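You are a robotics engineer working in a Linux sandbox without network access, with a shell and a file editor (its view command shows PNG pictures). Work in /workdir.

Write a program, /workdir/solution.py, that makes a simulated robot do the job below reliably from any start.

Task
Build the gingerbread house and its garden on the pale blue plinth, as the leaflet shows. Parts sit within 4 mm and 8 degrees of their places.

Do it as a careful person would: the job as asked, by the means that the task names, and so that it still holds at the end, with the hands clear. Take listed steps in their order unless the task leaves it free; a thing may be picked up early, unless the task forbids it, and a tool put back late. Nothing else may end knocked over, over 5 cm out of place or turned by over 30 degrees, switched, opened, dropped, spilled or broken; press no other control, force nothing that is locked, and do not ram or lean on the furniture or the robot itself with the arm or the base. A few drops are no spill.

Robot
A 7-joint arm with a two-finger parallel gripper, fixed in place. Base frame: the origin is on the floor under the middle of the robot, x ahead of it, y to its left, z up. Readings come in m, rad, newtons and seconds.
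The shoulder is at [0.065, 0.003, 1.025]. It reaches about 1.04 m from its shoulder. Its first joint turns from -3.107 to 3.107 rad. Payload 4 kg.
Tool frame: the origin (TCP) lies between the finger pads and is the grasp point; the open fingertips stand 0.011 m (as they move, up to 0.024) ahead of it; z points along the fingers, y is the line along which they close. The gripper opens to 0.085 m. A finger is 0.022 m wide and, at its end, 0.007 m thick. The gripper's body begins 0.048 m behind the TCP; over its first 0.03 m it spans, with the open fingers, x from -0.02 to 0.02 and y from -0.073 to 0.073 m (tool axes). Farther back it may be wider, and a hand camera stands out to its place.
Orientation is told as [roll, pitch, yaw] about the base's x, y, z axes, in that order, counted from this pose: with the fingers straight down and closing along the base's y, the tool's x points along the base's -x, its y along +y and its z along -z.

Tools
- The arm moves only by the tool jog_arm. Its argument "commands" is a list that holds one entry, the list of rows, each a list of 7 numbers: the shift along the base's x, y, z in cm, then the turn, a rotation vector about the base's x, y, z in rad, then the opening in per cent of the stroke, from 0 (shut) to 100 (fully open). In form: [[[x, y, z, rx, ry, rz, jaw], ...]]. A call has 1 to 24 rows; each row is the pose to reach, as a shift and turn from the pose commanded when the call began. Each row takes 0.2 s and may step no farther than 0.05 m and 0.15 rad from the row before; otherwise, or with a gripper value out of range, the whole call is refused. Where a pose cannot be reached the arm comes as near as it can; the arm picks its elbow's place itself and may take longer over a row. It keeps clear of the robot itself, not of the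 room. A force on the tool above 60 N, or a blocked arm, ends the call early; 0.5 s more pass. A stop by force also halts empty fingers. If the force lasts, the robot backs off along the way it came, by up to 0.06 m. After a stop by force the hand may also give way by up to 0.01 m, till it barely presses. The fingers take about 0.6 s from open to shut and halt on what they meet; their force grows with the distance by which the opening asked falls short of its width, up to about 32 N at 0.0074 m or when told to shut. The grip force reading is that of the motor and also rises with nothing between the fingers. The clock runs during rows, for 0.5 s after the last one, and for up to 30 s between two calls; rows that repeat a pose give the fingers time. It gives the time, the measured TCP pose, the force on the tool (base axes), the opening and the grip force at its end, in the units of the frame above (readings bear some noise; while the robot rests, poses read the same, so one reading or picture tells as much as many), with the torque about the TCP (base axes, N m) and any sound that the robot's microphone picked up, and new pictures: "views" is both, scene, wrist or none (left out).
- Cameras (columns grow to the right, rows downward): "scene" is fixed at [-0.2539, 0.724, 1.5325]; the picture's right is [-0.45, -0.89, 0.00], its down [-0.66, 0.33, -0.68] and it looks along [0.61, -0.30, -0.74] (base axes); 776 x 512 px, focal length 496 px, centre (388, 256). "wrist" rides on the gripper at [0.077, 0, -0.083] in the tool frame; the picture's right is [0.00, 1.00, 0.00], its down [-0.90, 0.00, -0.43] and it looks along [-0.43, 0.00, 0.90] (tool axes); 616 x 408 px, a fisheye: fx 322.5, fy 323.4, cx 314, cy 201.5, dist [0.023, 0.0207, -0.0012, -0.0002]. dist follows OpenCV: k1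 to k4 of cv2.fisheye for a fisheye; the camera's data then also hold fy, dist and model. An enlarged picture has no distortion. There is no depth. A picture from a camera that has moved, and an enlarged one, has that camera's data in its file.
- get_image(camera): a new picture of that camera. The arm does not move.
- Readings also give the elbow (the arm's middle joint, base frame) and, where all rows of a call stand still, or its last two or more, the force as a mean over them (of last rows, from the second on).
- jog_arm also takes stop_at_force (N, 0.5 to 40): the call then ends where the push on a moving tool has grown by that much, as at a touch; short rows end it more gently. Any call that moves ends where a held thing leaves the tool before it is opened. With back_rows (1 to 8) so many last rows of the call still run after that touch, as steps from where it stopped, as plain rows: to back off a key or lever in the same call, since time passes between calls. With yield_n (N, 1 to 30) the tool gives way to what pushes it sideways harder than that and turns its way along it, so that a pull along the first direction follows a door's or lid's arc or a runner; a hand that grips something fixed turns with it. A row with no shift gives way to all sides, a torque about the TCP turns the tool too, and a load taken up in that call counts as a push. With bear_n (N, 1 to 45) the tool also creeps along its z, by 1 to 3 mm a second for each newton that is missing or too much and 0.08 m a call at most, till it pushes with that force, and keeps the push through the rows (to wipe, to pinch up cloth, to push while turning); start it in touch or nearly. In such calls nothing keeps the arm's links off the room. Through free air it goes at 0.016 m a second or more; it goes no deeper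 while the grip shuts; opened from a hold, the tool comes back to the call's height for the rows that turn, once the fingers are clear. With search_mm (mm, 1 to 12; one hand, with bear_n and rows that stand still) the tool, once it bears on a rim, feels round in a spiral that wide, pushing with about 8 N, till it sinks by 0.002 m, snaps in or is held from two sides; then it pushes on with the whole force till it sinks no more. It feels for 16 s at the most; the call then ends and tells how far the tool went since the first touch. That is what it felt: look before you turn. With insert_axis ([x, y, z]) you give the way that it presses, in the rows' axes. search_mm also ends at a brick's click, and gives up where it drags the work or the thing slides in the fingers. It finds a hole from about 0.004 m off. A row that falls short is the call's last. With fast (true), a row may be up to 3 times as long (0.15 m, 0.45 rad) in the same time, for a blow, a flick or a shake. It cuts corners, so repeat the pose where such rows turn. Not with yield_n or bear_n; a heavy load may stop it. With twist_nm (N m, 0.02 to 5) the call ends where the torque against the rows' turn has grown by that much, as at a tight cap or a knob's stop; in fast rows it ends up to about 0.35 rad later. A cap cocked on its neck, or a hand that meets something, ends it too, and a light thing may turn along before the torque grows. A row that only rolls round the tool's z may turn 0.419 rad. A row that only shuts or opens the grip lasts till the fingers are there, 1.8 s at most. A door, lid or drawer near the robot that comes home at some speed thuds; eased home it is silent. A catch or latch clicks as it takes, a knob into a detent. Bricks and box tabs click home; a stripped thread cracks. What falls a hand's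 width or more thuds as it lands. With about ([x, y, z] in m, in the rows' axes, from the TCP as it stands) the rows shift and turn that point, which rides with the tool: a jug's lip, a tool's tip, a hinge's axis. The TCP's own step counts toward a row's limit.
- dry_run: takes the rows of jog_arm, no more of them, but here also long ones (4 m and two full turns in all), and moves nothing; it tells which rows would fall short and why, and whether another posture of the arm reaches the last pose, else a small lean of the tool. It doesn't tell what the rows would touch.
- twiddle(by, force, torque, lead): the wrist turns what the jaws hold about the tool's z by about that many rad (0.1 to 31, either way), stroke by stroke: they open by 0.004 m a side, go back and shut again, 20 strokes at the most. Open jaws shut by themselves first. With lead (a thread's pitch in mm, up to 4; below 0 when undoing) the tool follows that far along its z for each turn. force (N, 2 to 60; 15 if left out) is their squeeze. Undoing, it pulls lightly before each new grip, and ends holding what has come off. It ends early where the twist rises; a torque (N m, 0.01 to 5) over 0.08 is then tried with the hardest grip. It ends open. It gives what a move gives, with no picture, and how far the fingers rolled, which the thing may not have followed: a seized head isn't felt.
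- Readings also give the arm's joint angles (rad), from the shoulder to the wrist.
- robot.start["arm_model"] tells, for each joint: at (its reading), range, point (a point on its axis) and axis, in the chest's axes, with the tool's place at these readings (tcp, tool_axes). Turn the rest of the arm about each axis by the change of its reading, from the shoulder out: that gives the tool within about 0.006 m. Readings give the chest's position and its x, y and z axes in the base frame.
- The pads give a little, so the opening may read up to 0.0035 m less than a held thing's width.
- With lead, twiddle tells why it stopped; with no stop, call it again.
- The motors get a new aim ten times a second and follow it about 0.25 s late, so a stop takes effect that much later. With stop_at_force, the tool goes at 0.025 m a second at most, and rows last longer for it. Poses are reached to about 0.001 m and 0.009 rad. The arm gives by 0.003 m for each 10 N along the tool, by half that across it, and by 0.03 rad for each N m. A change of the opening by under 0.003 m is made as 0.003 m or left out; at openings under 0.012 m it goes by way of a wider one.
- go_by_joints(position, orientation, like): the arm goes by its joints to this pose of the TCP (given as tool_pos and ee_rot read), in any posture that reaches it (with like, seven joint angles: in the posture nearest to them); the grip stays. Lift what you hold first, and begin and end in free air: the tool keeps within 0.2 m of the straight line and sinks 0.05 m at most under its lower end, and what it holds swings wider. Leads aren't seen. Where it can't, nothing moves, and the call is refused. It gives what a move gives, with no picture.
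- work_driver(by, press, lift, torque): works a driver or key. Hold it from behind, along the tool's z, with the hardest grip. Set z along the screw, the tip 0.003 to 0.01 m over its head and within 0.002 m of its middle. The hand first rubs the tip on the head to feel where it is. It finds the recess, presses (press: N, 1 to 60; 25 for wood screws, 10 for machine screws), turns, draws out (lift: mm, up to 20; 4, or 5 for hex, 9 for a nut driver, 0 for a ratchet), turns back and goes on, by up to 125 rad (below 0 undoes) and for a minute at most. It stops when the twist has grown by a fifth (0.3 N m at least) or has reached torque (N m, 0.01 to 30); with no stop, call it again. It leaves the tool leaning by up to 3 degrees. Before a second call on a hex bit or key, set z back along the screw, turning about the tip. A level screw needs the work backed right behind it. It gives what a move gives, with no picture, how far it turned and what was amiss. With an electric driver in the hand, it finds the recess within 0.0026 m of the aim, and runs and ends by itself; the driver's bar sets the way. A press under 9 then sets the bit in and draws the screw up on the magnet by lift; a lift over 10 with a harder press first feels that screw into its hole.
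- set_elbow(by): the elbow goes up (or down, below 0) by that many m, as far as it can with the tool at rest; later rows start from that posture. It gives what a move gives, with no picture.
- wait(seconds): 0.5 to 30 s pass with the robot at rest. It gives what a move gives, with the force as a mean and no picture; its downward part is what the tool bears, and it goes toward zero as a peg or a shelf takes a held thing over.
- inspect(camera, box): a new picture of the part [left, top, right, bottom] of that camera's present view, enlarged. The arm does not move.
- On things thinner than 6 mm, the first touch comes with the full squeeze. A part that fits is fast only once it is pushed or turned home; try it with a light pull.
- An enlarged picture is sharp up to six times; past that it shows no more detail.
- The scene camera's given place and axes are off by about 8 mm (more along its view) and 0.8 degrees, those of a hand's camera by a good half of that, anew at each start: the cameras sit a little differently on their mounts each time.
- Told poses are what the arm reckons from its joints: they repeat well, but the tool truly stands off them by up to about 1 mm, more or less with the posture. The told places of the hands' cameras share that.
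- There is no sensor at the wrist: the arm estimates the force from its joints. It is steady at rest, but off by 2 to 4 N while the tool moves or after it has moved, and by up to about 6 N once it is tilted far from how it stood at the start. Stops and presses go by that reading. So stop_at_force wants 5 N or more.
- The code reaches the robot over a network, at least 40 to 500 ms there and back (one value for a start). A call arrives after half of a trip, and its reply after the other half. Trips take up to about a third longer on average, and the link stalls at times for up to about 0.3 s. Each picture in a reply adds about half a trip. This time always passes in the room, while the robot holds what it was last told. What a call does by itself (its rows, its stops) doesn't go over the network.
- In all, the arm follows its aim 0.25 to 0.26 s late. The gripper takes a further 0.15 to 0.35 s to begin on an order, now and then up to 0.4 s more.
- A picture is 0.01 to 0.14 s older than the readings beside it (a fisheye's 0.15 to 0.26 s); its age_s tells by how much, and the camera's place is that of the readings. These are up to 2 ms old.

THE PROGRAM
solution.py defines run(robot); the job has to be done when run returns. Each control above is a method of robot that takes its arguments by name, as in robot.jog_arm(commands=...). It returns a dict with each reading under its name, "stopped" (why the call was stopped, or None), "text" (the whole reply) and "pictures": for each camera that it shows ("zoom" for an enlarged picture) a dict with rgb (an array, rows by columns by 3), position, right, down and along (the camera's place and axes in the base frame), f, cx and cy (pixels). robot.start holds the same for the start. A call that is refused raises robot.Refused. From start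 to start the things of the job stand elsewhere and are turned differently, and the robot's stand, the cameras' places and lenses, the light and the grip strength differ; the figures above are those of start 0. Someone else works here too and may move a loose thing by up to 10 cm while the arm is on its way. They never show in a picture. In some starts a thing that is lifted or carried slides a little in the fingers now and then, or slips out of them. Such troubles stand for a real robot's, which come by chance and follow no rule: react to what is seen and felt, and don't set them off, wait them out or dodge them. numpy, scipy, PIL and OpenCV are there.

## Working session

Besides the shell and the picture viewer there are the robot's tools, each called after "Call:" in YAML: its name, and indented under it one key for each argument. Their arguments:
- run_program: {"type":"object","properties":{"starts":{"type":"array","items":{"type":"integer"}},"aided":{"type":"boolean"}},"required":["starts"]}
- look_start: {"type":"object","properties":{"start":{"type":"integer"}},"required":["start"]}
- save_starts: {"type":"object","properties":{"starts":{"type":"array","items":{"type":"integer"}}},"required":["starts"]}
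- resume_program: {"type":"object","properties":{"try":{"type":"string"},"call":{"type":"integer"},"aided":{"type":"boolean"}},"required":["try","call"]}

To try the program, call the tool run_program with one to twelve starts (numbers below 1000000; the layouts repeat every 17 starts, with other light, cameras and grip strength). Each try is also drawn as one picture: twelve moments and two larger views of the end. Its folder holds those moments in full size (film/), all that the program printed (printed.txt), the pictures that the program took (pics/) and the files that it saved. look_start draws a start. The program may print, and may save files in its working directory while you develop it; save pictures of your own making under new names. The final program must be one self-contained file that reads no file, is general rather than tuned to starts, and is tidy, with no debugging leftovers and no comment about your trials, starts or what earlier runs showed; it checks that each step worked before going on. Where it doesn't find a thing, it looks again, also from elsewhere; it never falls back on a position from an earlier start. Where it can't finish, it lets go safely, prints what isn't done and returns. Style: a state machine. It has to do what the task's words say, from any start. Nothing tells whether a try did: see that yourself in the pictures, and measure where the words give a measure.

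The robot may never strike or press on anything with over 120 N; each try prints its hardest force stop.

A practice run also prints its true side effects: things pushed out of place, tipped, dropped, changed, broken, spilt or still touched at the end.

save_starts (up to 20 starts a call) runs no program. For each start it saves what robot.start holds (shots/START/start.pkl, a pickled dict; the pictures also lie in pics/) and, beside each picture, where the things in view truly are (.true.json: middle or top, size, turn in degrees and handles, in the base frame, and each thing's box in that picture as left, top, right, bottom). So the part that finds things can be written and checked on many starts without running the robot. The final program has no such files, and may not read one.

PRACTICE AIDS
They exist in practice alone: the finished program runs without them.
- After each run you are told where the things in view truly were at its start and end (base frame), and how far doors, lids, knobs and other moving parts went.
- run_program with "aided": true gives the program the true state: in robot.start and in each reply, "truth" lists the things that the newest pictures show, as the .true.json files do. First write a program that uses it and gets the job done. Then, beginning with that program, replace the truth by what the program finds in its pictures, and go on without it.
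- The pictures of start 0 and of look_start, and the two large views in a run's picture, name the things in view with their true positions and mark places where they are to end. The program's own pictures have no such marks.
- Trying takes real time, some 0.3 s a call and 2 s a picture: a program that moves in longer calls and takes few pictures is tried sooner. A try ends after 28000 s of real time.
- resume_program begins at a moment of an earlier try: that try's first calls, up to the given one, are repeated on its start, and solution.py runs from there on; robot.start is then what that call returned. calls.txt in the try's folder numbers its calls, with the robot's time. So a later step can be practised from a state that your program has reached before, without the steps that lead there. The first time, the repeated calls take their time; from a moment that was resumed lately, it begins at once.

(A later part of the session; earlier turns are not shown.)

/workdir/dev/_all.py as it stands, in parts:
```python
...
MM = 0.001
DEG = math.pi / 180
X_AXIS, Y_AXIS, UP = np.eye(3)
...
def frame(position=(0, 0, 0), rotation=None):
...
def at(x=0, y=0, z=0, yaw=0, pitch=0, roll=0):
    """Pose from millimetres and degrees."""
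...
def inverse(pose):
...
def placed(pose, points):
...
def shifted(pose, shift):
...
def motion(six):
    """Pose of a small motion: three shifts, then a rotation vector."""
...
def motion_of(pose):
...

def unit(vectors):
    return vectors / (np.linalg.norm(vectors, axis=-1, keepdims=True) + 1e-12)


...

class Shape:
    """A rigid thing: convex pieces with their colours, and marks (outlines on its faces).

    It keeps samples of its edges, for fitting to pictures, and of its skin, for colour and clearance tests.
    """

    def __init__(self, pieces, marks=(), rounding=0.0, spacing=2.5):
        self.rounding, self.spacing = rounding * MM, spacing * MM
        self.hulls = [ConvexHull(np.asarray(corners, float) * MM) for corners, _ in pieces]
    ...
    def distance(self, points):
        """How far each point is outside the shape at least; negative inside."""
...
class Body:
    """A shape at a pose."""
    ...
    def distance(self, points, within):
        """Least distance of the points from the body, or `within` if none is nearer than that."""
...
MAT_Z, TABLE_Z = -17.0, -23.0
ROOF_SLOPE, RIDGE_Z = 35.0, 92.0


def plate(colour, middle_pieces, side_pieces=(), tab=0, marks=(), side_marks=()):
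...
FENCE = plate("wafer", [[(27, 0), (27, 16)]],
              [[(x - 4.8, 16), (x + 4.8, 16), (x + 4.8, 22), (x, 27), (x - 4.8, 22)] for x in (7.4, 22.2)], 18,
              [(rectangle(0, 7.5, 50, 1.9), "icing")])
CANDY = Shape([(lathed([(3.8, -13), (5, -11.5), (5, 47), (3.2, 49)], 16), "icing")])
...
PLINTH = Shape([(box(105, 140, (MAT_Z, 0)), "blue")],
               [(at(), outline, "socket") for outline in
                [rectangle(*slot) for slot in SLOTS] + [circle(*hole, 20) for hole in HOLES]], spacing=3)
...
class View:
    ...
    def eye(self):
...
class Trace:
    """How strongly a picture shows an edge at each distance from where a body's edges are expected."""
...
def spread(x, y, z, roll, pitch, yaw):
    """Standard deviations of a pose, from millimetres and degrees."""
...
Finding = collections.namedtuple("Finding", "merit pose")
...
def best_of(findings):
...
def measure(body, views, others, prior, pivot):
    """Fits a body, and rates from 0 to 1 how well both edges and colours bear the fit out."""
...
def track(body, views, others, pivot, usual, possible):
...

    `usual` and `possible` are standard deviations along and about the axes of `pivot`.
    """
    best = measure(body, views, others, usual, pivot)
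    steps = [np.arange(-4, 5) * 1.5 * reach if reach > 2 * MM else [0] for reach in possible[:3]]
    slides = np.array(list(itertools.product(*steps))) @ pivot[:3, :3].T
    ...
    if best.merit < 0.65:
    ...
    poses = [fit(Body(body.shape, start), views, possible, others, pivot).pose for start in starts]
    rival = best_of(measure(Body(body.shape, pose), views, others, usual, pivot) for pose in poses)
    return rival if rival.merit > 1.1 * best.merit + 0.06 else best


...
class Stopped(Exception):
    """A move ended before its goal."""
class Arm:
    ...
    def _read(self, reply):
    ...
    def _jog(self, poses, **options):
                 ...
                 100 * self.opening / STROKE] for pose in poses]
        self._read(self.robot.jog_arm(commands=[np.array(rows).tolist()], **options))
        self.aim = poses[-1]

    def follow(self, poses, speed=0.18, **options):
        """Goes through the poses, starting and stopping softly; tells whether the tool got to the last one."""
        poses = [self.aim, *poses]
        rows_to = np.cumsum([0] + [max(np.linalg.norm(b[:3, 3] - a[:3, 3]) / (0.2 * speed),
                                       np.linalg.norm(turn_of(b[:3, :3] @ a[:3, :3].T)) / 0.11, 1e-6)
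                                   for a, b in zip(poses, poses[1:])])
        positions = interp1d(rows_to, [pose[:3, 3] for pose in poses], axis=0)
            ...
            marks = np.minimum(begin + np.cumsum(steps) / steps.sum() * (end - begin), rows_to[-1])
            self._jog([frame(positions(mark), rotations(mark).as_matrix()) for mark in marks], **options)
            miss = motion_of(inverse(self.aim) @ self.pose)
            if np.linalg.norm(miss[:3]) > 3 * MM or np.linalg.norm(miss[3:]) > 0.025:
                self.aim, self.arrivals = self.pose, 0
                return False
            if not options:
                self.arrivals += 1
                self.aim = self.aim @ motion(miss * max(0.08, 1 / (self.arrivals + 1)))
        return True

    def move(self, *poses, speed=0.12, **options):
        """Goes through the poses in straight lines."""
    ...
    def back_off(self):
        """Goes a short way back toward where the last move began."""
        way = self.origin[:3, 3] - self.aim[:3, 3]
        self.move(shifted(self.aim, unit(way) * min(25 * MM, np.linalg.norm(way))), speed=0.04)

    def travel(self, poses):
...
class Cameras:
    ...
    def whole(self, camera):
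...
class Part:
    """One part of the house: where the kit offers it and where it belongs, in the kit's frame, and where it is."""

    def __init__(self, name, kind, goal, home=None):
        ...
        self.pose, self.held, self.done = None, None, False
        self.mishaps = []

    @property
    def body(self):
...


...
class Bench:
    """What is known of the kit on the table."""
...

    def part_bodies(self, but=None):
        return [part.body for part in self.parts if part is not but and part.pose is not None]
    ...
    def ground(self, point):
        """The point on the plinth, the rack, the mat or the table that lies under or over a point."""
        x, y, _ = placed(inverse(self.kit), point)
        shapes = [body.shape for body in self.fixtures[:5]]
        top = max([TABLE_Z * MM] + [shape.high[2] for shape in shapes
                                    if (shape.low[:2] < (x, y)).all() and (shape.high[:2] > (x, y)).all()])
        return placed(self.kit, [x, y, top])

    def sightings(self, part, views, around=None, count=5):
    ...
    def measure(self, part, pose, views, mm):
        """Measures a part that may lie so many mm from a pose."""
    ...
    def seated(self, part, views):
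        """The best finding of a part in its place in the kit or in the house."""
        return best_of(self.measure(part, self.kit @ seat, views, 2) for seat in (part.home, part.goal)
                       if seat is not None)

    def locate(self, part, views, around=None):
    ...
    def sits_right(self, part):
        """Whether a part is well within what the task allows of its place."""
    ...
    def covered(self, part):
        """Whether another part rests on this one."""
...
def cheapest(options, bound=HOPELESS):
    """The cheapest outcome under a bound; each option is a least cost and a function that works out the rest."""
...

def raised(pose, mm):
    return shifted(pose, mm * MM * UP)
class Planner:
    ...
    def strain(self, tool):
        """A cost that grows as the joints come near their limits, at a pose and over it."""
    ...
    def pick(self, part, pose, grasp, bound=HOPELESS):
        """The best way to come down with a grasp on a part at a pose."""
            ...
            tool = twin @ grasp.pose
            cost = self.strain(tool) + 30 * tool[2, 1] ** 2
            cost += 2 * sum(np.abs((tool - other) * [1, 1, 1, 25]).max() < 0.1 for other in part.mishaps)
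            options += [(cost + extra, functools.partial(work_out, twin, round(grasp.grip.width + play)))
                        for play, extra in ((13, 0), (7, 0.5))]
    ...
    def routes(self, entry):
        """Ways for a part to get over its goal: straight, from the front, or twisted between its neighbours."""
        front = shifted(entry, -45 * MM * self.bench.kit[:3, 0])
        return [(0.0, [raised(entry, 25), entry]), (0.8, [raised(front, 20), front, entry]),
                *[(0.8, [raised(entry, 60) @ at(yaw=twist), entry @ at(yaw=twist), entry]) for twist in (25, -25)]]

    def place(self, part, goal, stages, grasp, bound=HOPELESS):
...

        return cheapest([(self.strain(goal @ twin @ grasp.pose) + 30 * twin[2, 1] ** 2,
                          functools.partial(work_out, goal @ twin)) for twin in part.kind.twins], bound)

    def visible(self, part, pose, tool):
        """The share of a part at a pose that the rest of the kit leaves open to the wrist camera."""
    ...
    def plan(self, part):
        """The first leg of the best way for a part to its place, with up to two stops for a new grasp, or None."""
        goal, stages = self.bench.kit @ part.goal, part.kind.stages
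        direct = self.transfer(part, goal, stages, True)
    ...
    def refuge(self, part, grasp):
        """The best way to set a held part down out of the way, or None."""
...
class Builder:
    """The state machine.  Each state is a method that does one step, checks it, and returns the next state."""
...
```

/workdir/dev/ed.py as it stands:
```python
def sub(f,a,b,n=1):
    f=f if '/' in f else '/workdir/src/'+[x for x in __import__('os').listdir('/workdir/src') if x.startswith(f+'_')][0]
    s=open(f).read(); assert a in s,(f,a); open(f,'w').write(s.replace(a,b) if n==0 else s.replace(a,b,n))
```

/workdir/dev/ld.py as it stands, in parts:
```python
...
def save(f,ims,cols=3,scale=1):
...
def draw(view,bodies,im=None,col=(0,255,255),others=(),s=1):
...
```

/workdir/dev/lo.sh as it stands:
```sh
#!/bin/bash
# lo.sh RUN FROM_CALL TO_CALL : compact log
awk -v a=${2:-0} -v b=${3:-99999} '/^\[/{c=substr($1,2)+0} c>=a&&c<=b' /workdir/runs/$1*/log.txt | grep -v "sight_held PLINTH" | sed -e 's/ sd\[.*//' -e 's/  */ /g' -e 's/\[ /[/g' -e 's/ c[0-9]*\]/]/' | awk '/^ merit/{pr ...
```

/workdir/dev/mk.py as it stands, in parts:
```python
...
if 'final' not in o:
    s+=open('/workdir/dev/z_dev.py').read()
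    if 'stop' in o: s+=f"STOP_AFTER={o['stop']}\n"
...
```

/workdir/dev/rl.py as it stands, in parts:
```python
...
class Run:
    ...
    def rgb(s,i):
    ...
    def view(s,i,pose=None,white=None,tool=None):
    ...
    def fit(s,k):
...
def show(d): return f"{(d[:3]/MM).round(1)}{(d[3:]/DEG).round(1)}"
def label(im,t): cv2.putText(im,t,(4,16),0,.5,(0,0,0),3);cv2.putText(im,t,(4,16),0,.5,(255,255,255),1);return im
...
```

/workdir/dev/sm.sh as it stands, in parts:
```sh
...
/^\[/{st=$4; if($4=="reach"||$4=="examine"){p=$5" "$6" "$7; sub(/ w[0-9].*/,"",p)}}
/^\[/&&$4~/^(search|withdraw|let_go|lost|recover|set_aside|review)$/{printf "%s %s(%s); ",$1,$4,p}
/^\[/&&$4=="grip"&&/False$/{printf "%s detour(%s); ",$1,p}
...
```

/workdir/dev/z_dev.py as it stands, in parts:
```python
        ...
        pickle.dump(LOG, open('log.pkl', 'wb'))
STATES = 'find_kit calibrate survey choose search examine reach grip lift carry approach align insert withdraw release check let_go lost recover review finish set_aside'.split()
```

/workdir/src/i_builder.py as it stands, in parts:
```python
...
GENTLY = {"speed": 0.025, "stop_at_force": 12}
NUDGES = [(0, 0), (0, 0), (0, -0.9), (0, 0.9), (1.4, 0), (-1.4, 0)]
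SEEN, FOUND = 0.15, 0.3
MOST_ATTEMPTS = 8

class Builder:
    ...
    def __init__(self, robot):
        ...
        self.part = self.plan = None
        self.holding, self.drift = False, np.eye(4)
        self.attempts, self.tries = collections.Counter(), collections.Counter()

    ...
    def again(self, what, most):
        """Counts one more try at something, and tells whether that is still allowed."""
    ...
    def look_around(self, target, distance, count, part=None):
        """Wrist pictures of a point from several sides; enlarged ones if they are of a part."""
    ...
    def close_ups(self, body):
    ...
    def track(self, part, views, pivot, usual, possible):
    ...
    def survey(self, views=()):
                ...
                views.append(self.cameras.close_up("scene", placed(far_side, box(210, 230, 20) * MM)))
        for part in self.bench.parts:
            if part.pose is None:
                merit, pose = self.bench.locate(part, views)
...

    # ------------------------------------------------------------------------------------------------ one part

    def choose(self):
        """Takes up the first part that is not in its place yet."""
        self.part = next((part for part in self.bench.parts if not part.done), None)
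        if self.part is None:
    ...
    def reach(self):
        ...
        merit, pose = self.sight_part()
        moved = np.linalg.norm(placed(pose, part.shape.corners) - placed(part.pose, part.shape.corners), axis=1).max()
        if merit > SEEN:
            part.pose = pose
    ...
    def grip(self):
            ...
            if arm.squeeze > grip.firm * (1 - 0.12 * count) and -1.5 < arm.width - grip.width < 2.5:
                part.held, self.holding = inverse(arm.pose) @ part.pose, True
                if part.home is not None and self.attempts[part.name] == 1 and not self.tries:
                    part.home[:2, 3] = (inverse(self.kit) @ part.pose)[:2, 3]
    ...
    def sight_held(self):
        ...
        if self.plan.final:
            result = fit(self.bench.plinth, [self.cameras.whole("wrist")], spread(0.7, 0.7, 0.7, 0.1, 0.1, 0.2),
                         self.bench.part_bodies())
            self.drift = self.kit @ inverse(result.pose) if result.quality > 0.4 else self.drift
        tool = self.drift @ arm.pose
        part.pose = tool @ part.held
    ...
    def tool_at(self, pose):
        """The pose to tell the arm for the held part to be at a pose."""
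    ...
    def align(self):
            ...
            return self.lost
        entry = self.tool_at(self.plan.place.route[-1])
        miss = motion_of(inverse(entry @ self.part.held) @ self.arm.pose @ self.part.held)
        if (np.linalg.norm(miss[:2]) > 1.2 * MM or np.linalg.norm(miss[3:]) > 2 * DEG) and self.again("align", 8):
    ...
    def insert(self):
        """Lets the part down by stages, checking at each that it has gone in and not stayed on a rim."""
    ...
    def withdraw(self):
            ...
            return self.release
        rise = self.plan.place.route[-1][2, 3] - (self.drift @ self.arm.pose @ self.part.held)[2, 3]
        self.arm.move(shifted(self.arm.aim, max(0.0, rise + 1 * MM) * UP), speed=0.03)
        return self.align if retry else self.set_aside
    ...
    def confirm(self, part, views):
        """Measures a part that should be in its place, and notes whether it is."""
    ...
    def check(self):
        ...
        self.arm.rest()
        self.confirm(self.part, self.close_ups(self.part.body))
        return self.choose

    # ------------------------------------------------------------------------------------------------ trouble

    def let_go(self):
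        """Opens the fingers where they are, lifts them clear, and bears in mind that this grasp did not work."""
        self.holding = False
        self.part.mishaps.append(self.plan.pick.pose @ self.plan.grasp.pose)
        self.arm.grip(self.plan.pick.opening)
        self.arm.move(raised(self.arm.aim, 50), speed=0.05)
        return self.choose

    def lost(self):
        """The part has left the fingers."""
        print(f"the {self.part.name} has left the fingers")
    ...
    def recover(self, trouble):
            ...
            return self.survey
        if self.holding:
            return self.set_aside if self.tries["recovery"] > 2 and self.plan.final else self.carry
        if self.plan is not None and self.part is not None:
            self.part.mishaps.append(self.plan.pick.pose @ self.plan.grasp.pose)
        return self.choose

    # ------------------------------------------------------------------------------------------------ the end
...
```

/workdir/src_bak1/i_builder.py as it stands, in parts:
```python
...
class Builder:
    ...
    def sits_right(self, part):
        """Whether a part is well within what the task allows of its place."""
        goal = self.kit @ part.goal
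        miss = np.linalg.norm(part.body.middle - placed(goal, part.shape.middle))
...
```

View /workdir/pics/m.png

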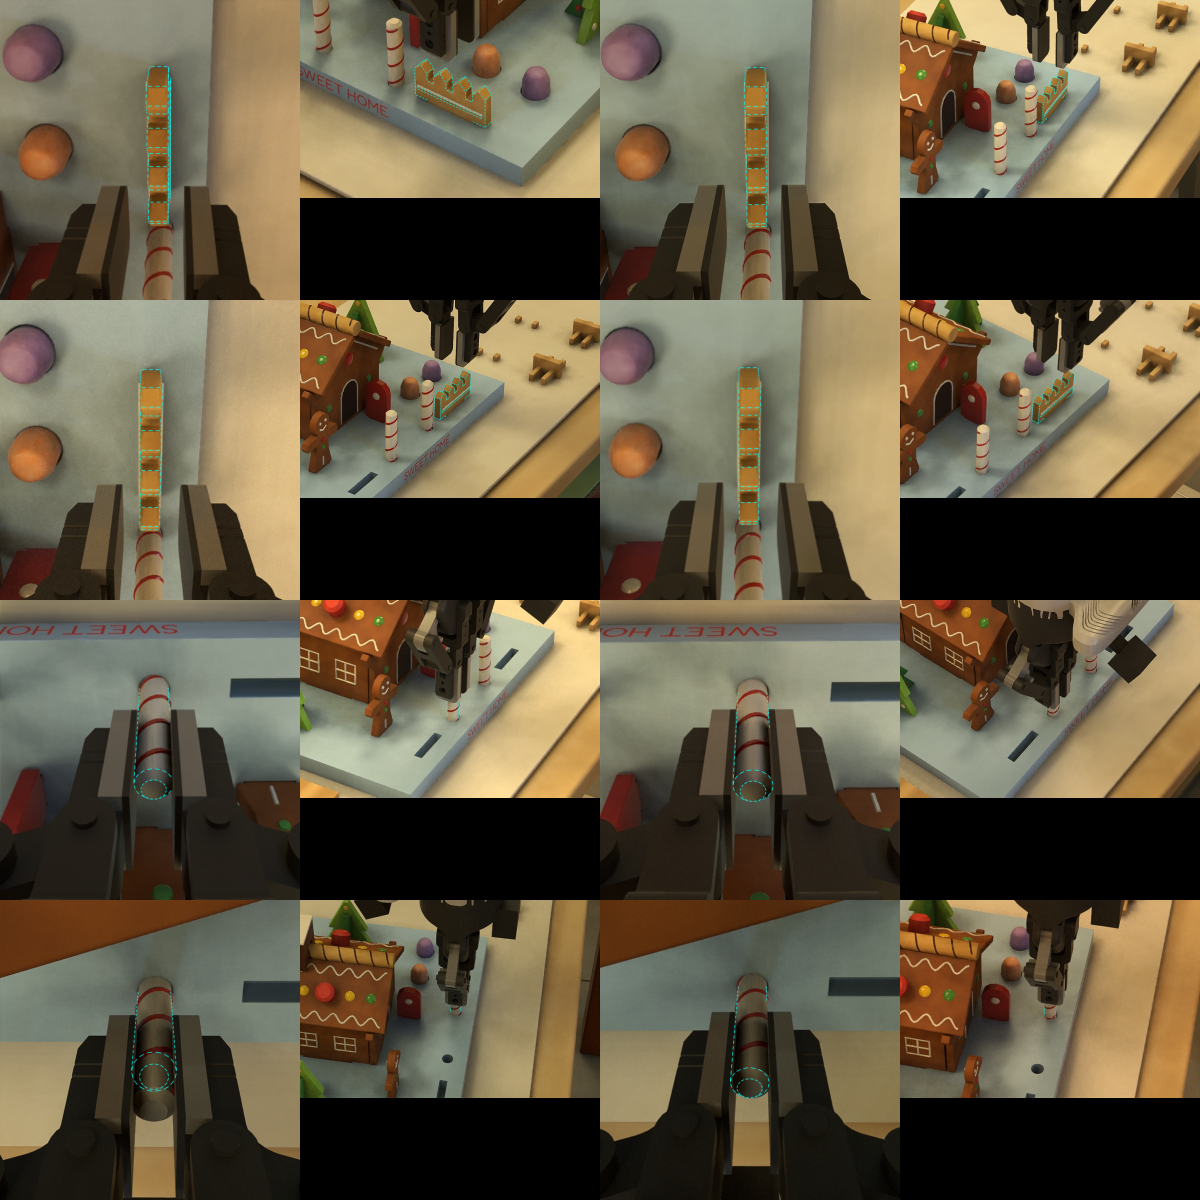

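```bash
cd /workdir; cat > /tmp/e3.py <<'E'
import sys;sys.path.insert(0,'/workdir/dev')
from ed import sub
# vision
sub('c','''    `usual` and `possible` are standard deviations along and about the axes of `pivot`.
    """
''','''    `usual` and `possible` are standard deviations along and about the axes of `pivot`.  A pose that would hide much
    of the body explains less of the pictures, and counts for less.
    """
    def in_view(pose):
        return sum(Trace(view, Body(body.shape, pose), others, 0).weights.sum() for view in views) + 1 * MM

''')
sub('c','''    rival = best_of(measure(Body(body.shape, pose), views, others, usual, pivot) for pose in poses)
''','''    rivals, expected = [measure(Body(body.shape, pose), views, others, usual, pivot) for pose in poses], in_view(best.pose)
    rival = best_of(Finding(merit * min(1.0, in_view(pose) / expected), pose) for merit, pose in rivals)
'''.replace('''rivals, expected = [measure(Body(body.shape, pose), views, others, usual, pivot) for pose in poses], in_view(best.pose)
''','''rivals = [measure(Body(body.shape, pose), views, others, usual, pivot) for pose in poses]
    expected = in_view(best.pose)
'''))
# arm
sub('e','''        self._read(self.robot.jog_arm(commands=[np.array(rows).tolist()], **options))
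        self.aim = poses[-1]
''','''        reply = self.robot.jog_arm(commands=[np.array(rows).tolist()], **options)
        self._read(reply)
        self.aim = self.pose if "out of reach" in reply["text"] else poses[-1]
''')
sub('e','''            self._jog([frame(positions(mark), rotations(mark).as_matrix()) for mark in marks], **options)
            miss = motion_of(inverse(self.aim) @ self.pose)
            if np.linalg.norm(miss[:3]) > 3 * MM or np.linalg.norm(miss[3:]) > 0.025:
                self.aim, self.arrivals = self.pose, 0
                return False
            if not options:
                self.arrivals += 1
                self.aim = self.aim @ motion(miss * max(0.08, 1 / (self.arrivals + 1)))
        return True
''','''            rows = [frame(positions(mark), rotations(mark).as_matrix()) for mark in marks]
            self._jog(rows, **options)
            miss = motion_of(inverse(rows[-1]) @ self.pose)
            short = np.linalg.norm(miss[:3]) > 3 * MM or np.linalg.norm(miss[3:]) > 0.025
            if not options:
                self.arrivals = 0 if short else self.arrivals + 1
                self.aim = between(self.aim, self.pose, max(0.08, 1 / (self.arrivals + 1)))
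            if short:
                return False
        return True
''')
sub('e','''        """Goes through the poses, starting and stopping softly; tells whether the tool got to the last one."""
''','''        """Goes through the poses, starting and stopping softly; tells whether the tool got to the last one.

        The robot doesn't tell its commanded pose, so after each plain move `aim` is drawn toward the measured pose.
        """
''')
sub('e','''        way = self.origin[:3, 3] - self.aim[:3, 3]
        self.move(shifted(self.aim, unit(way) * min(25 * MM, np.linalg.norm(way))), speed=0.04)
''','''        way = np.linalg.norm((self.origin - self.aim)[:3, 3])
        self.move(between(self.aim, self.origin, 25 * MM / max(way, 25 * MM)), speed=0.04)
''')
sub('a','''def unit(vectors):''','''def between(start, end, share):
    return start @ motion(share * motion_of(inverse(start) @ end))


def unit(vectors):''')
# parts
sub('f','''    """One part of the house: where the kit offers it and where it belongs, in the kit's frame, and where it is."""
''','''    """One part of the house: where the kit offers it, where it belongs on the plinth, and where it is.

    A finding of it counts from the merit `seen` on; pale parts take on the plinth's blue and never rate high.
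    """
''')
sub('f','''        self.mishaps = []
''','''        self.seen = 0.09 if self.shape in (FENCE, CANDY) else 0.15
        self.mishaps = []
''')
sub('f','''    def part_bodies(self, but=None):''','''    def goal(self, part):
        return self.plinth.pose @ part.goal

    def move_plinth(self, pose):
        """Notes that the plinth has slid to a pose, with all that stands on it."""
        for part in self.parts:
            if part.done:
                part.pose = pose @ inverse(self.plinth.pose) @ part.pose
        self.plinth.pose = pose

    def part_bodies(self, but=None):''')
sub('f','''        x, y, _ = placed(inverse(self.kit), point)
        shapes = [body.shape for body in self.fixtures[:5]]
        top = max([TABLE_Z * MM] + [shape.high[2] for shape in shapes
                                    if (shape.low[:2] < (x, y)).all() and (shape.high[:2] > (x, y)).all()])
        return placed(self.kit, [x, y, top])
''','''        x, y, _ = placed(inverse(self.kit), point)
        tops = [placed(self.kit, [x, y, body.shape.high[2] - 0.1 * MM]) for body in self.fixtures[:5]]
        solid = [top for top, body in zip(tops, self.fixtures) if body.distance(top[None], MM) < 0.5 * MM]
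        return max([placed(self.kit, [x, y, TABLE_Z * MM]), *solid], key=lambda top: top[2])
''')
sub('f','''        return best_of(self.measure(part, self.kit @ seat, views, 2) for seat in (part.home, part.goal)
                       if seat is not None)
''','''        seats = [self.goal(part)] + ([] if part.home is None else [self.kit @ part.home])
        return best_of(self.measure(part, seat, views, 2) for seat in seats)
''')
sub('f','goal = self.kit @ part.goal','goal = self.goal(part)')
sub('f','''body.shape.high[2] - 0.1 * MM]''','''body.shape.high[2]]''')
# planner
sub('h','goal, stages = self.bench.kit @ part.goal,','goal, stages = self.bench.goal(part),')
sub('h','''def raised(pose, mm):''','''def wariness(part, tool):
    """A cost for a pose of the tool that is like one at which something went wrong with the part."""
    return sum(2.5 * max(0.0, 1 - np.abs((tool - other) * [1, 1, 1, 40]).max() / 0.7) for other in part.mishaps)


def raised(pose, mm):''')
sub('h','''            cost = self.strain(tool) + 30 * tool[2, 1] ** 2
            cost += 2 * sum(np.abs((tool - other) * [1, 1, 1, 25]).max() < 0.1 for other in part.mishaps)
''','''            cost = self.strain(tool) + 30 * tool[2, 1] ** 2 + wariness(part, tool)
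''')
sub('h','''        return cheapest([(self.strain(goal @ twin @ grasp.pose) + 30 * twin[2, 1] ** 2,
                          functools.partial(work_out, goal @ twin)) for twin in part.kind.twins], bound)
''','''        tools = [goal @ twin @ grasp.pose for twin in part.kind.twins]
        return cheapest([(self.strain(tool) + 30 * twin[2, 1] ** 2 + wariness(part, tool),
                          functools.partial(work_out, goal @ twin)) for twin, tool in zip(part.kind.twins, tools)], bound)
'''.replace('''
                          functools.partial(work_out, goal @ twin)) for twin, tool in zip(part.kind.twins, tools)], bound)''','''
                          functools.partial(work_out, goal @ twin))
                         for twin, tool in zip(part.kind.twins, tools)], bound)'''))
sub('h','''        """Ways for a part to get over its goal: straight, from the front, or twisted between its neighbours."""
        front = shifted(entry, -45 * MM * self.bench.kit[:3, 0])
        return [(0.0, [raised(entry, 25), entry]), (0.8, [raised(front, 20), front, entry]),
                *[(0.8, [raised(entry, 60) @ at(yaw=twist), entry @ at(yaw=twist), entry]) for twist in (25, -25)]]
''','''        """Ways for a part to get over its goal: straight, from the front, or askew between the gables.

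        Askew, it swings shut like a door from inside the house, so that neither end can catch on a gable's edge.
        """
        front = shifted(entry, -45 * MM * self.bench.kit[:3, 0])
        inward = unit((placed(self.bench.plinth.pose, HOUSE_MIDDLE) - entry[:3, 3]) * [1, 1, 0])
        askew = [shifted(entry, 19 * MM * inward) @ at(yaw=twist) for twist in (25, -25)]
        return [(0.0, [raised(entry, 25), entry]), (0.8, [raised(front, 20), front, entry]),
                *[(0.3, [raised(pose, 60), pose, entry]) for pose in askew]]
''')
sub('b','ROOF_SLOPE, RIDGE_Z = 35.0, 92.0\n','ROOF_SLOPE, RIDGE_Z = 35.0, 92.0\nHOUSE_MIDDLE = np.array([30, 0, 0]) * MM\n')
# builder
sub('i','SEEN, FOUND = 0.15, 0.3\n','FOUND = 0.3\n')
s=open('/workdir/src/i_builder.py').read().replace('SEEN','part.seen');open('/workdir/src/i_builder.py','w').write(s)
sub('i','''        self.holding, self.drift = False, np.eye(4)
''','''        self.holding, self.held_width = False, None
        self.drift, self.plinth_in_doubt = np.eye(4), False
''')
sub('i','''    # ------------------------------------------------------------------------------------------------ one part

    def choose(self):
        """Takes up the first part that is not in its place yet."""
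''','''    def follow_plinth(self, views):
        """Measures the plinth again, since it may have been pushed."""
        bench = self.bench
        for _ in range(2):
            merit, pose = track(bench.plinth, views, bench.part_bodies(), bench.plinth.pose,
                                spread(3, 3, 0.01, 0.001, 0.001, 1), spread(15, 15, 0.01, 0.001, 0.001, 5.5))
            if merit > 0.2 and farthest_shift(PLINTH, bench.plinth.pose, pose) > 1.5 * MM:
                bench.move_plinth(pose)

    def check_plinth(self):
        """Looks from three sides whether the plinth is still where it was."""
        self.plinth_in_doubt = False
        self.follow_plinth(self.look_around(self.bench.plinth.middle, 0.3, 3))
        return self.choose

    # ------------------------------------------------------------------------------------------------ one part

    def choose(self):
        """Takes up the first part that is not in its place yet."""
        if self.plinth_in_doubt:
            return self.check_plinth
''')
sub('a','''class Shape:''','''def farthest_shift(shape, before, after):
    """How far any corner of a shape is moved from one pose to another."""
    return np.linalg.norm(placed(after, shape.corners) - placed(before, shape.corners), axis=1).max()


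class Shape:''')
sub('i','''        moved = np.linalg.norm(placed(pose, part.shape.corners) - placed(part.pose, part.shape.corners), axis=1).max()
''','''        moved = farthest_shift(part.shape, part.pose, pose)
''')
sub('i','''                part.held, self.holding = inverse(arm.pose) @ part.pose, True
''','''                part.held, self.holding, self.held_width = inverse(arm.pose) @ part.pose, True, arm.width
''')
sub('i','''            result = fit(self.bench.plinth, [self.cameras.whole("wrist")], spread(0.7, 0.7, 0.7, 0.1, 0.1, 0.2),
                         self.bench.part_bodies())
            self.drift = self.kit @ inverse(result.pose) if result.quality > 0.4 else self.drift
''','''            plinth = self.bench.plinth
            pose, quality = fit(plinth, [self.cameras.whole("wrist")], spread(0.7, 0.7, 0.7, 0.1, 0.1, 0.2),
                                self.bench.part_bodies())
            self.drift = plinth.pose @ inverse(pose) if quality > 0.4 else self.drift
            self.plinth_in_doubt |= quality < 0.3 or farthest_shift(PLINTH, plinth.pose, pose) > 3 * MM
''')
sub('i','''        entry = self.tool_at(self.plan.place.route[-1])
''','''        if self.arm.width > self.held_width + 1.2:
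            raise Stopped(f"the {self.part.name} is caught and pries the fingers open")
        entry = self.tool_at(self.plan.place.route[-1])
''')
sub('i','''        rise = self.plan.place.route[-1][2, 3] - (self.drift @ self.arm.pose @ self.part.held)[2, 3]
''','''        rise = (self.tool_at(self.plan.place.route[-1]) - self.arm.aim)[2, 3]
''')
sub('i','''        self.confirm(self.part, self.close_ups(self.part.body))
''','''        self.confirm(self.part, self.close_ups(self.part.body))
        if not self.part.done:
            self.beware(self.plan.place.goal)
''')
sub('i','''    def let_go(self):''','''    def beware(self, pose):
        """Bears in mind that the present grasp did not work with the part at a pose."""
        self.part.mishaps.append(pose @ self.plan.grasp.pose)

    def back_out(self):
        """Takes a held part that is over or in its place back along its way in."""
        entry, *way_out = map(self.tool_at, self.plan.place.route[::-1])
        x, y, rise = (entry - self.arm.aim)[:3, 3]
        if math.hypot(x, y) < 8 * MM and rise > -8 * MM:
            self.arm.move(shifted(self.arm.aim, max(0.0, rise) * UP), *way_out, **GENTLY)

    def let_go(self):''')
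sub('i','''        """Opens the fingers where they are, lifts them clear, and bears in mind that this grasp did not work."""
        self.holding = False
        self.part.mishaps.append(self.plan.pick.pose @ self.plan.grasp.pose)
''','''        """Opens the fingers where they are, and lifts them clear."""
        self.holding = False
        self.beware(self.plan.pick.pose)
''')
sub('i','''        self.part.mishaps.append(self.plan.pick.pose @ self.plan.grasp.pose)
        place = self.planner.refuge(self.part, self.plan.grasp)
        if place is None:
            return self.finish
        if np.linalg.norm((self.arm.pose @ self.part.held - self.plan.place.route[-1])[:3, 3]) < 10 * MM:
            self.arm.move(*map(self.tool_at, self.plan.place.route[::-1]), **GENTLY)
''','''        self.beware(self.plan.place.goal)
        self.back_out()
        place = self.planner.refuge(self.part, self.plan.grasp)
        if place is None:
            return self.finish
''')
sub('i','''        if self.holding:
            return self.set_aside if self.tries["recovery"] > 2 and self.plan.final else self.carry
        if self.plan is not None and self.part is not None:
            self.part.mishaps.append(self.plan.pick.pose @ self.plan.grasp.pose)
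''','''        if self.holding:
            self.back_out()
            return self.set_aside if self.tries["recovery"] > 2 and self.plan.final else self.carry
        if self.plan is not None and self.part is not None:
            self.beware(self.plan.pick.pose)
''')
sub('i','''        for part in self.bench.parts:
            if not self.bench.covered(part) or part.home is None:''','''        self.follow_plinth(views)
        for part in self.bench.parts:
            if not self.bench.covered(part) or part.home is None:''')
sub('i','''        if finding.merit < part.seen:
            return functools.partial(self.search, place) if self.again("search", 3) else self.choose
''','''        if finding.merit < part.seen or finding.merit < FOUND and not self.tries["search"] and part.home is None:
            return functools.partial(self.search, place) if self.again("search", 3) else self.choose
''')
sub('/workdir/dev/z_dev.py',"finish set_aside'","finish set_aside check_plinth'")
sub('/workdir/dev/sm.sh',"set_aside|review","set_aside|check_plinth")
E
python /tmp/e3.py; awk 'length>120{print FILENAME": "FNR": "length}' src/*.py; grep -n "part.seen" src/i_builder.py | cut -c1-140
cat > dev/t31.py <<'E'
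from rl import *
import time
for d in sorted(sum([glob.glob(f'/workdir/runs/{a}*') for a in sys.argv[1:]],[])):
    R=Run(os.path.basename(d))
    for k,f in enumerate(R.fits):
        if 'possible' not in f or f['shape']=='PLINTH': continue
        c=motion_of(inverse(f['pose'])@f['result'][0])
        if np.linalg.norm(c[:3])>5*MM or np.linalg.norm(c[3:])>7*DEG and f['who']!='examine':
            b,V,prior,O,pv,r=R.fit(k)
            for v in V: v.shade=f['shade']
            n=track(b,V,O,pv,prior,f['possible'])
            print(os.path.basename(d)[4:],k,f['who'],f['shape'],f'old m{r.quality:.2f}',show(c),f'new m{n.merit:.2f}',show(motion_of(inverse(f['pose'])@n.pose)))
E
cd dev; python t31.py 023 024
```

```text
215:        if finding.merit < part.seen:
227:        if finding.merit < part.seen or finding.merit < FOUND and not self.tries["search"] and part.home is None:
251:        if merit > part.seen:
253:        if merit < part.seen or moved > 6 * MM:
263:        if merit > part.seen:
314:        if merit > 0.8 * part.seen:
316:        return arm.squeeze > 0.9 or merit > part.seen and (arm.squeeze > 0.4 or not slid)
385:        part.pose = pose if merit > part.seen else part.pose
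386:        part.done = merit > part.seen and self.bench.sits_right(part)
start34 199 sight_held CANDY old m0.19 [-1.  -0.1 -2.7][ 0.1  9.2 -0.1] new m0.10 [ 0.4 -0.1  0.2][ 0.  -0.1 -0. ]
start40 88 sight_held CHIMNEY old m0.21 [ 2.5 21.1  3. ][-2.2 -3.4 -0.1] new m0.21 [ 2.5 21.1  3. ][-2.2 -3.4 -0.1]
start37 75 examine ROLL old m0.08 [-0.1 -5.8 -2.6][0.2 0.7 0.4] new m0.08 [-0.1 -5.8 -2.6][0.2 0.7 0.4]
start37 204 sight_held CANDY old m0.28 [-1.1 -0.  -1.6][ 0.2  8.  -0.1] new m0.27 [-1.1 -0.1 -3.1][0.  6.7 0. ]
start39 173 sight_held ORANGE_GUMDROP old m0.51 [ 27.8  -0.3 -18.7][ 0.   0.5 -0.6] new m0.31 [0.  0.3 0.3][ 0.1 -0.7  0. ]
start44 69 sight_held WALL old m0.54 [-0.2 -0.4  9. ][-0.5  0.3  0. ] new m0.54 [-0.2 -0.4  9. ][-0.5  0.3  0. ]
start44 75 sight_held WALL old m0.55 [-0.4 -0.1 10.3][ 0.9 -0.   0. ] new m0.55 [-0.4 -0.1 10.3][ 0.9 -0.   0. ]
start44 115 examine PANEL old m0.58 [ 8.3 -0.3  0.5][-0.2 -0.7 -0.4] new m0.58 [ 8.3 -0.3  0.5][-0.2 -0.7 -0.4]
start44 126 examine PANEL old m0.14 [-5.3 14.3  0.7][-2.3 -0.7  0.3] new m0.14 [-5.3 14.3  0.7][-2.3 -0.7  0.3]
start44 149 examine PANEL old m0.57 [13.6 -1.   1. ][ 0.   0.4 -0.2] new m0.53 [13.6 -1.   1. ][ 0.   0.4 -0.2]
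start46 59 sight_held PANEL old m0.51 [-0.1  0.1 -5.1][-0.   0.6  4.3] new m0.51 [-0.1  0.1 -5.1][-0.   0.6  4.3]
start47 115 sight_held DARK_TREE old m0.61 [-1.8 -0.3 -5.6][-0.5  8.7 -0.1] new m0.50 [-0.  -0.2 -0.1][-0.2 -0.6  0.1]
start49 174 sight_held ORANGE_GUMDROP old m0.54 [ 22.5  -1.1 -15.5][ 0.1  1.3 -1.4] new m0.32 [ 0.  -0.1  0.3][ 0.1  0.4 -0. ]
start49 179 confirm ORANGE_GUMDROP old m0.52 [-20.6   0.2  12.9][-0.1  0.4  0.6] new m0.52 [-20.6   0.2  12.9][-0.1  0.4  0.6]
start49 186 sight_held ORANGE_GUMDROP old m0.53 [ 14.1  -0.2 -10.7][-0.1  3.4 -0.3] new m0.29 [-1.   0.2  0.3][-0.   0.9  0. ]
start49 191 confirm ORANGE_GUMDROP old m0.49 [-13.5   0.9  13.3][-0.7 -1.1 -0.3] new m0.49 [-13.5   0.9  13.3][-0.7 -1.1 -0.3]
start49 198 sight_held ORANGE_GUMDROP old m0.50 [ 16.2  -0.5 -12.5][ 0.   3.4 -0.8] new m0.34 [ 0.   0.1 -0. ][0. 0. 0.]
start49 203 confirm ORANGE_GUMDROP old m0.50 [-11.8   1.8  13.4][ 0.  -3.4  0. ] new m0.50 [-11.8   1.8  13.4][ 0.  -3.4  0. ]
start49 210 sight_held ORANGE_GUMDROP old m0.49 [ 14.4  -0.3 -10.1][-0.2  2.7 -0.2] new m0.29 [-0.7  0.1  0.6][0.  0.9 0. ]
start49 215 confirm ORANGE_GUMDROP old m0.53 [-13.    0.6  13.6][-0.6 -2.7 -0. ] new m0.53 [-13.    0.6  13.6][-0.6 -2.7 -0. ]
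start49 222 sight_held ORANGE_GUMDROP old m0.51 [11.1 -0.2 -8.5][-0.   2.7 -0.4] new m0.34 [-0.7  0.1  0. ][0.  0.9 0. ]
start49 227 confirm ORANGE_GUMDROP old m0.49 [-9.6  1.1 13. ][-0.5 -1.1 -0.8] new m0.49 [-9.6  1.1 13. ][-0.5 -1.1 -0.8]
start49 234 sight_held ORANGE_GUMDROP old m0.48 [ 22.6   0.2 -16.1][0.1 0.9 0.4] new m0.31 [-0.9 -0.   0.6][-0.   1.3  0. ]
start49 239 confirm ORANGE_GUMDROP old m0.51 [-20.6   0.6  12.8][0.1 1.5 0.7] new m0.51 [-20.6   0.6  12.8][0.1 1.5 0.7]
start49 246 sight_held ORANGE_GUMDROP old m0.53 [-10.2   0.   -8.4][ 0.3 -6.4  0.1] new m0.34 [ 0.6 -0.1  0.3][-0.  -1.1  0. ]
start49 251 confirm ORANGE_GUMDROP old m0.33 [-7.  -0.7  3.3][ 0.7 -1.4 -0. ] new m0.22 [-0.6 -0.8  0.4][ 0.6 -0.6  0. ]
start50 198 sight_held CANDY old m0.19 [-1.2  0.1 -0.7][ 0.1  8.8 -0.1] new m0.12 [ 0.3  0.1 -0.1][ 0.2 -0.1 -0. ]
```

```bash
cd /workdir/dev; cat > t32.py <<'E'
from rl import *
ims=[]
for a in sys.argv[1:]:
    n,k=a.split(':');k=int(k);R=Run(n);b,V,prior,O,pv,r=R.fit(k)
    for v in V[:2]:
        im=draw(v,[Body(b.shape,r.pose)],draw(v,[b],v.rgb.copy(),(255,0,255),O),(0,255,255),O);sc=400/max(im.shape[:2]);ims.append(label(cv2.resize(im,None,fx=sc,fy=sc,interpolation=cv2.INTER_AREA),a[4:]))
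save('m.png',ims,4)
E
python t32.py 024_start47:115 024_start37:204 024_start46:59 024_start49:251; cd ..; bash dev/lo.sh 024_start47 0 9999 130 | grep -A7 -B3 "fit115 "; bash dev/lo.sh 024_start37 0 9999 130 | grep -A4 -B3 "fit204 "
```

```text
 fit111 sight_held DARK_TREE m0.58 d[-0.4 -0. -0.1][-0.1 0.3 -0.4]
[413 t658] insert w6.7 g3.4 F[0. 0. 1.] off[-0.6 0. 17.2][-0.2 0.2 -0.4] done=False
 fit113 sight_held DARK_TREE m0.55 d[-0. -0.2 0.1][-0.2 -0.3 -0.3]
 fit115 sight_held DARK_TREE m0.61 d[-1.8 -0.3 -5.6][-0.5 8.7 -0.1]
[424 t669] release w6.7 g3.9 F[0. 1. 1.] off[-1.6 -0.3 -5.5][-0.8 8.6 -0.5] done=False
[426 t676] check w16.0 g0.2 F[0. 0. 0.] off[0. 0. 0.][0. 0. 0.] done=False
 fit116 confirm DARK_TREE m0.69 d[0.5 -0.2 -0.4][-0.2 -0.7 0.5]
[429 t677] choose left dark tree half w16.0 g0.1 F[0. 0. 0.] off[0.5 -0.2 -0.4][-0.2 -0.7 0.5] done=True
[429 t677] reach left light tree half w16.0 g0.1 F[0. 0. 0.] 
 fit117 sight_part LIGHT_TREE m0.82 d[-0.8 -0.6 0.2][0.2 -0.6 -0.3]
[435 t693] grip w20.0 g0.1 F[-2. 1. -0.] plan 1.1 g0.5 pk0.0 z[-0. -0. -1.] x[-0. -1. -0.] -> z[0. 0. -1.] x[-1. 0. 0.] r2 True
[797 t996] align w9.9 g4.3 F[2. -1. -1.] off[0.1 -0.7 42.3][-0.8 -0.2 -0. ] done=False
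 fit202 sight_held CANDY m0.25 d[-0.1 0. 0.2][-0.1 0.1 -0. ]
[801 t997] insert w9.9 g4.6 F[1. -1. -0.] off[0.2 -0.4 17.4][-0.2 0.1 0. ] done=False
 fit204 sight_held CANDY m0.28 d[-1.1 -0. -1.6][0.2 8. -0.1]
 fit206 sight_held CANDY m0.27 d[0.2 0.1 -0.1][0.1 -0.1 -0. ]
[812 t1004] release w9.9 g4.4 F[1. -1. -3.] off[-1.5 -0.3 -0.4][0.1 8.1 -0.1] done=False
[814 t1009] check w19.7 g0.0 F[1. -0. -1.] off[0. 0. 0.][0. 0. 0.] done=False
 fit207 confirm CANDY m0.35 d[-0.9 0.1 -1.1][-0.1 -0.1 -0.3]
```

View /workdir/pics/m.png

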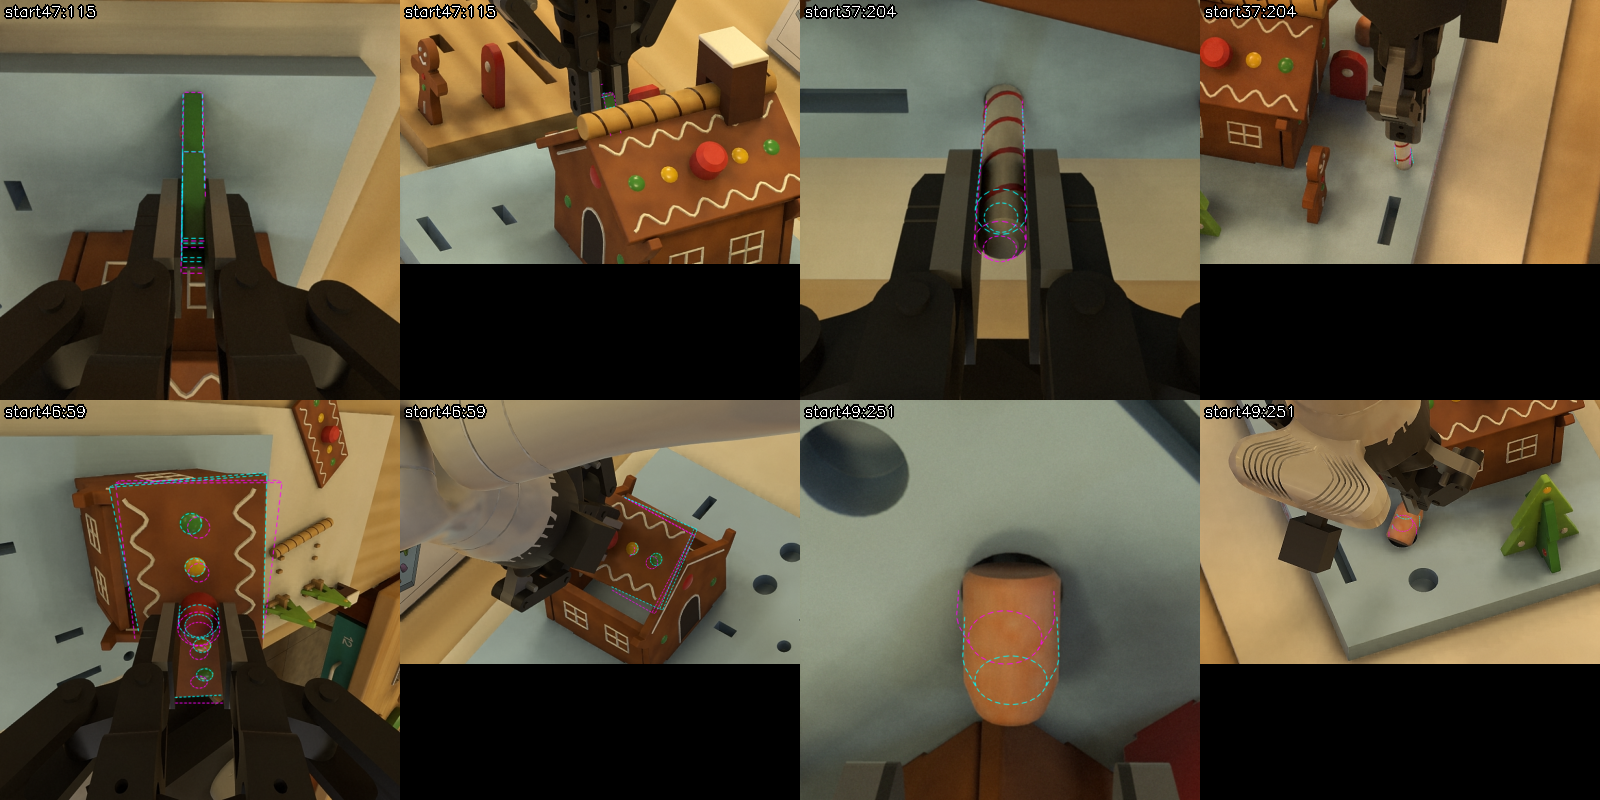

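```bash
cd /workdir; cat > /tmp/e4.py <<'E'
import sys;sys.path.insert(0,'/workdir/dev')
from ed import sub
sub('i','part.done = merit > part.seen and self.bench.sits_right(part)','part.done = merit > 2 * part.seen and self.bench.sits_right(part)')
E
python /tmp/e4.py; cd dev; cat > t33.py <<'E'
from rl import *
import time
def bench_of(R,snap):
    b=Bench(snap['kit'])
    for p,(pose,done) in zip(b.parts,snap['parts']): p.pose,p.done=pose,done
    return b
def go(R,V,snap,err):
    B=Builder.__new__(Builder);B.bench=bench_of(R,snap);k=B.bench.plinth.pose.copy();B.bench.move_plinth(k@err);t=time.time()
    m=track(B.bench.plinth,V,B.bench.part_bodies(),B.bench.plinth.pose,spread(3,3,.01,.001,.001,1),spread(15,15,.01,.001,.001,5.5))
    B.follow_plinth(V);return f'm{m.merit:.2f} '+str((motion_of(inverse(k)@B.bench.plinth.pose)[[0,1,5]]/[MM,MM,DEG]).round(1))+f' {time.time()-t:.0f}s'
for n in ('024_start37','024_start39','024_start46','024_start50'):
    R=Run(n);I=[i for i,v in enumerate(R.L['views']) if v['state']=='review'][:3];V=[R.view(i) for i in I]
    print(n,[go(R,V,R.L['snaps'][-1],e) for e in (at(),at(3,-2,0,1),at(-12,9,0,-4),at(50,-60,0,10))])
R=Run('024_start44');I=[f['views'][0][0] for f in R.fits if f['shape']=='PLINTH'];print(go(R,[R.view(i) for i in (I[-1],I[-8],I[-14])],R.L['snaps'][-1],at()))
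E
python t33.py; cat lay.py | head -40
```

```text
024_start37 ['m0.54 [0. 0. 0.] 3s', 'm0.52 [ 0.   0.2 -0. ] 2s', 'm0.29 [ 0.1  0.2 -0. ] 3s', 'm0.11 [ 50. -60.  10.] 5s']
024_start39 ['m0.48 [0. 0. 0.] 3s', 'm0.43 [ 0.1  0.3 -0. ] 2s', 'm0.24 [ 0.   0.3 -0. ] 3s', 'm0.01 [ 50. -60.  10.] 5s']
024_start46 ['m0.58 [0. 0. 0.] 3s', 'm0.54 [-0.   0.4  0. ] 3s', 'm0.33 [0.  0.4 0. ] 3s', 'm0.11 [ 50. -60.  10.] 5s']
024_start50 ['m0.54 [0. 0. 0.] 3s', 'm0.49 [0.  0.3 0. ] 3s', 'm0.27 [ 0.   0.2 -0. ] 3s', 'm0.01 [ 50. -60.  10.] 4s']
m0.66 [ 0.5 -3.5 -0.6] 1s
from ld import *
import _all,time
RUNS={0:'019_start17',1:'019_start18',2:'017_start19',3:'017_start20',4:'017_start21',5:'019_start22',6:'017_start23',7:'019_start24',8:'017_start25',9:'018_start26',10:'019_start27',11:'019_start28',12:'017_start12',13:'018_start30',14:'018_start31',15:'019_start32',16:'019_start33'}
def world(k):
    L=pickle.load(open(f'/workdir/runs/{RUNS[k]}/log.pkl','rb'));S=L['snaps'][0]
    b=Bench(S['kit'])
    for p,(pose,_) in zip(b.parts,S['parts']): p.pose=pose
    class R: start=L['start']
    a=Arm(R);c=Cameras(R,a);return b,a,Planner(a,c,b)
def line(b,p,P):
    kit=b.kit;T=inverse(kit)@P.place.goal@P.grasp.pose;K=inverse(kit)@P.pick.pose@P.grasp.pose;G=inverse(kit)@P.place.goal
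    return f"{p.name[:16]:16} {P.cost:.1f} g{P.grasp.cost:.1f} pk{P.pick.cost:.1f} pl{P.place.cost:.1f} z{K[:3,2].round(1)} x{K[:3,0].round(1)} -> z{T[:3,2].round(1)} x{T[:3,0].round(1)} r{len(P.place.route)} {'' if P.final else (G[:3,3]/MM).round()}".replace('  ',' ').replace('  ',' ').replace('-0. ','0 ').replace('0. ','0 ')
def test(b,pl,limit,only=None):
    for p in b.parts:
      if only and only not in p.name: p.pose=b.kit@p.goal;continue
      if p.pose is None: print(p.name,'UNSEEN');p.pose=b.kit@p.goal;continue
      multi=False
      for n in range(5):
        t=time.time();P=pl.plan(p);t=time.time()-t
        if P is None: K=inverse(b.kit)@p.pose;print('  ',p.name,'NONE',(placed(K,p.shape.middle)/MM).round(),K[2,:3].round(1),f'{t:.0f}s');break
        multi|=not P.final
        if P.cost>limit or multi or t>8: print('  ',line(b,p,P),f'{t:.0f}s')
        p.pose=P.place.goal
        if P.final: break
      p.pose=b.kit@p.goal
if __name__=='__main__':
  o=dict(a.split('=') for a in sys.argv[1:] if '=' in a)
  for k in [int(a) for a in sys.argv[1:] if '=' not in a] or range(17):
    b,a,pl=world(k);print(k,'shoulder',(placed(inverse(b.kit),a.shoulder)/MM).round(),flush=True)
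    test(b,pl,float(o.get('c',7)),o.get('p'))
```

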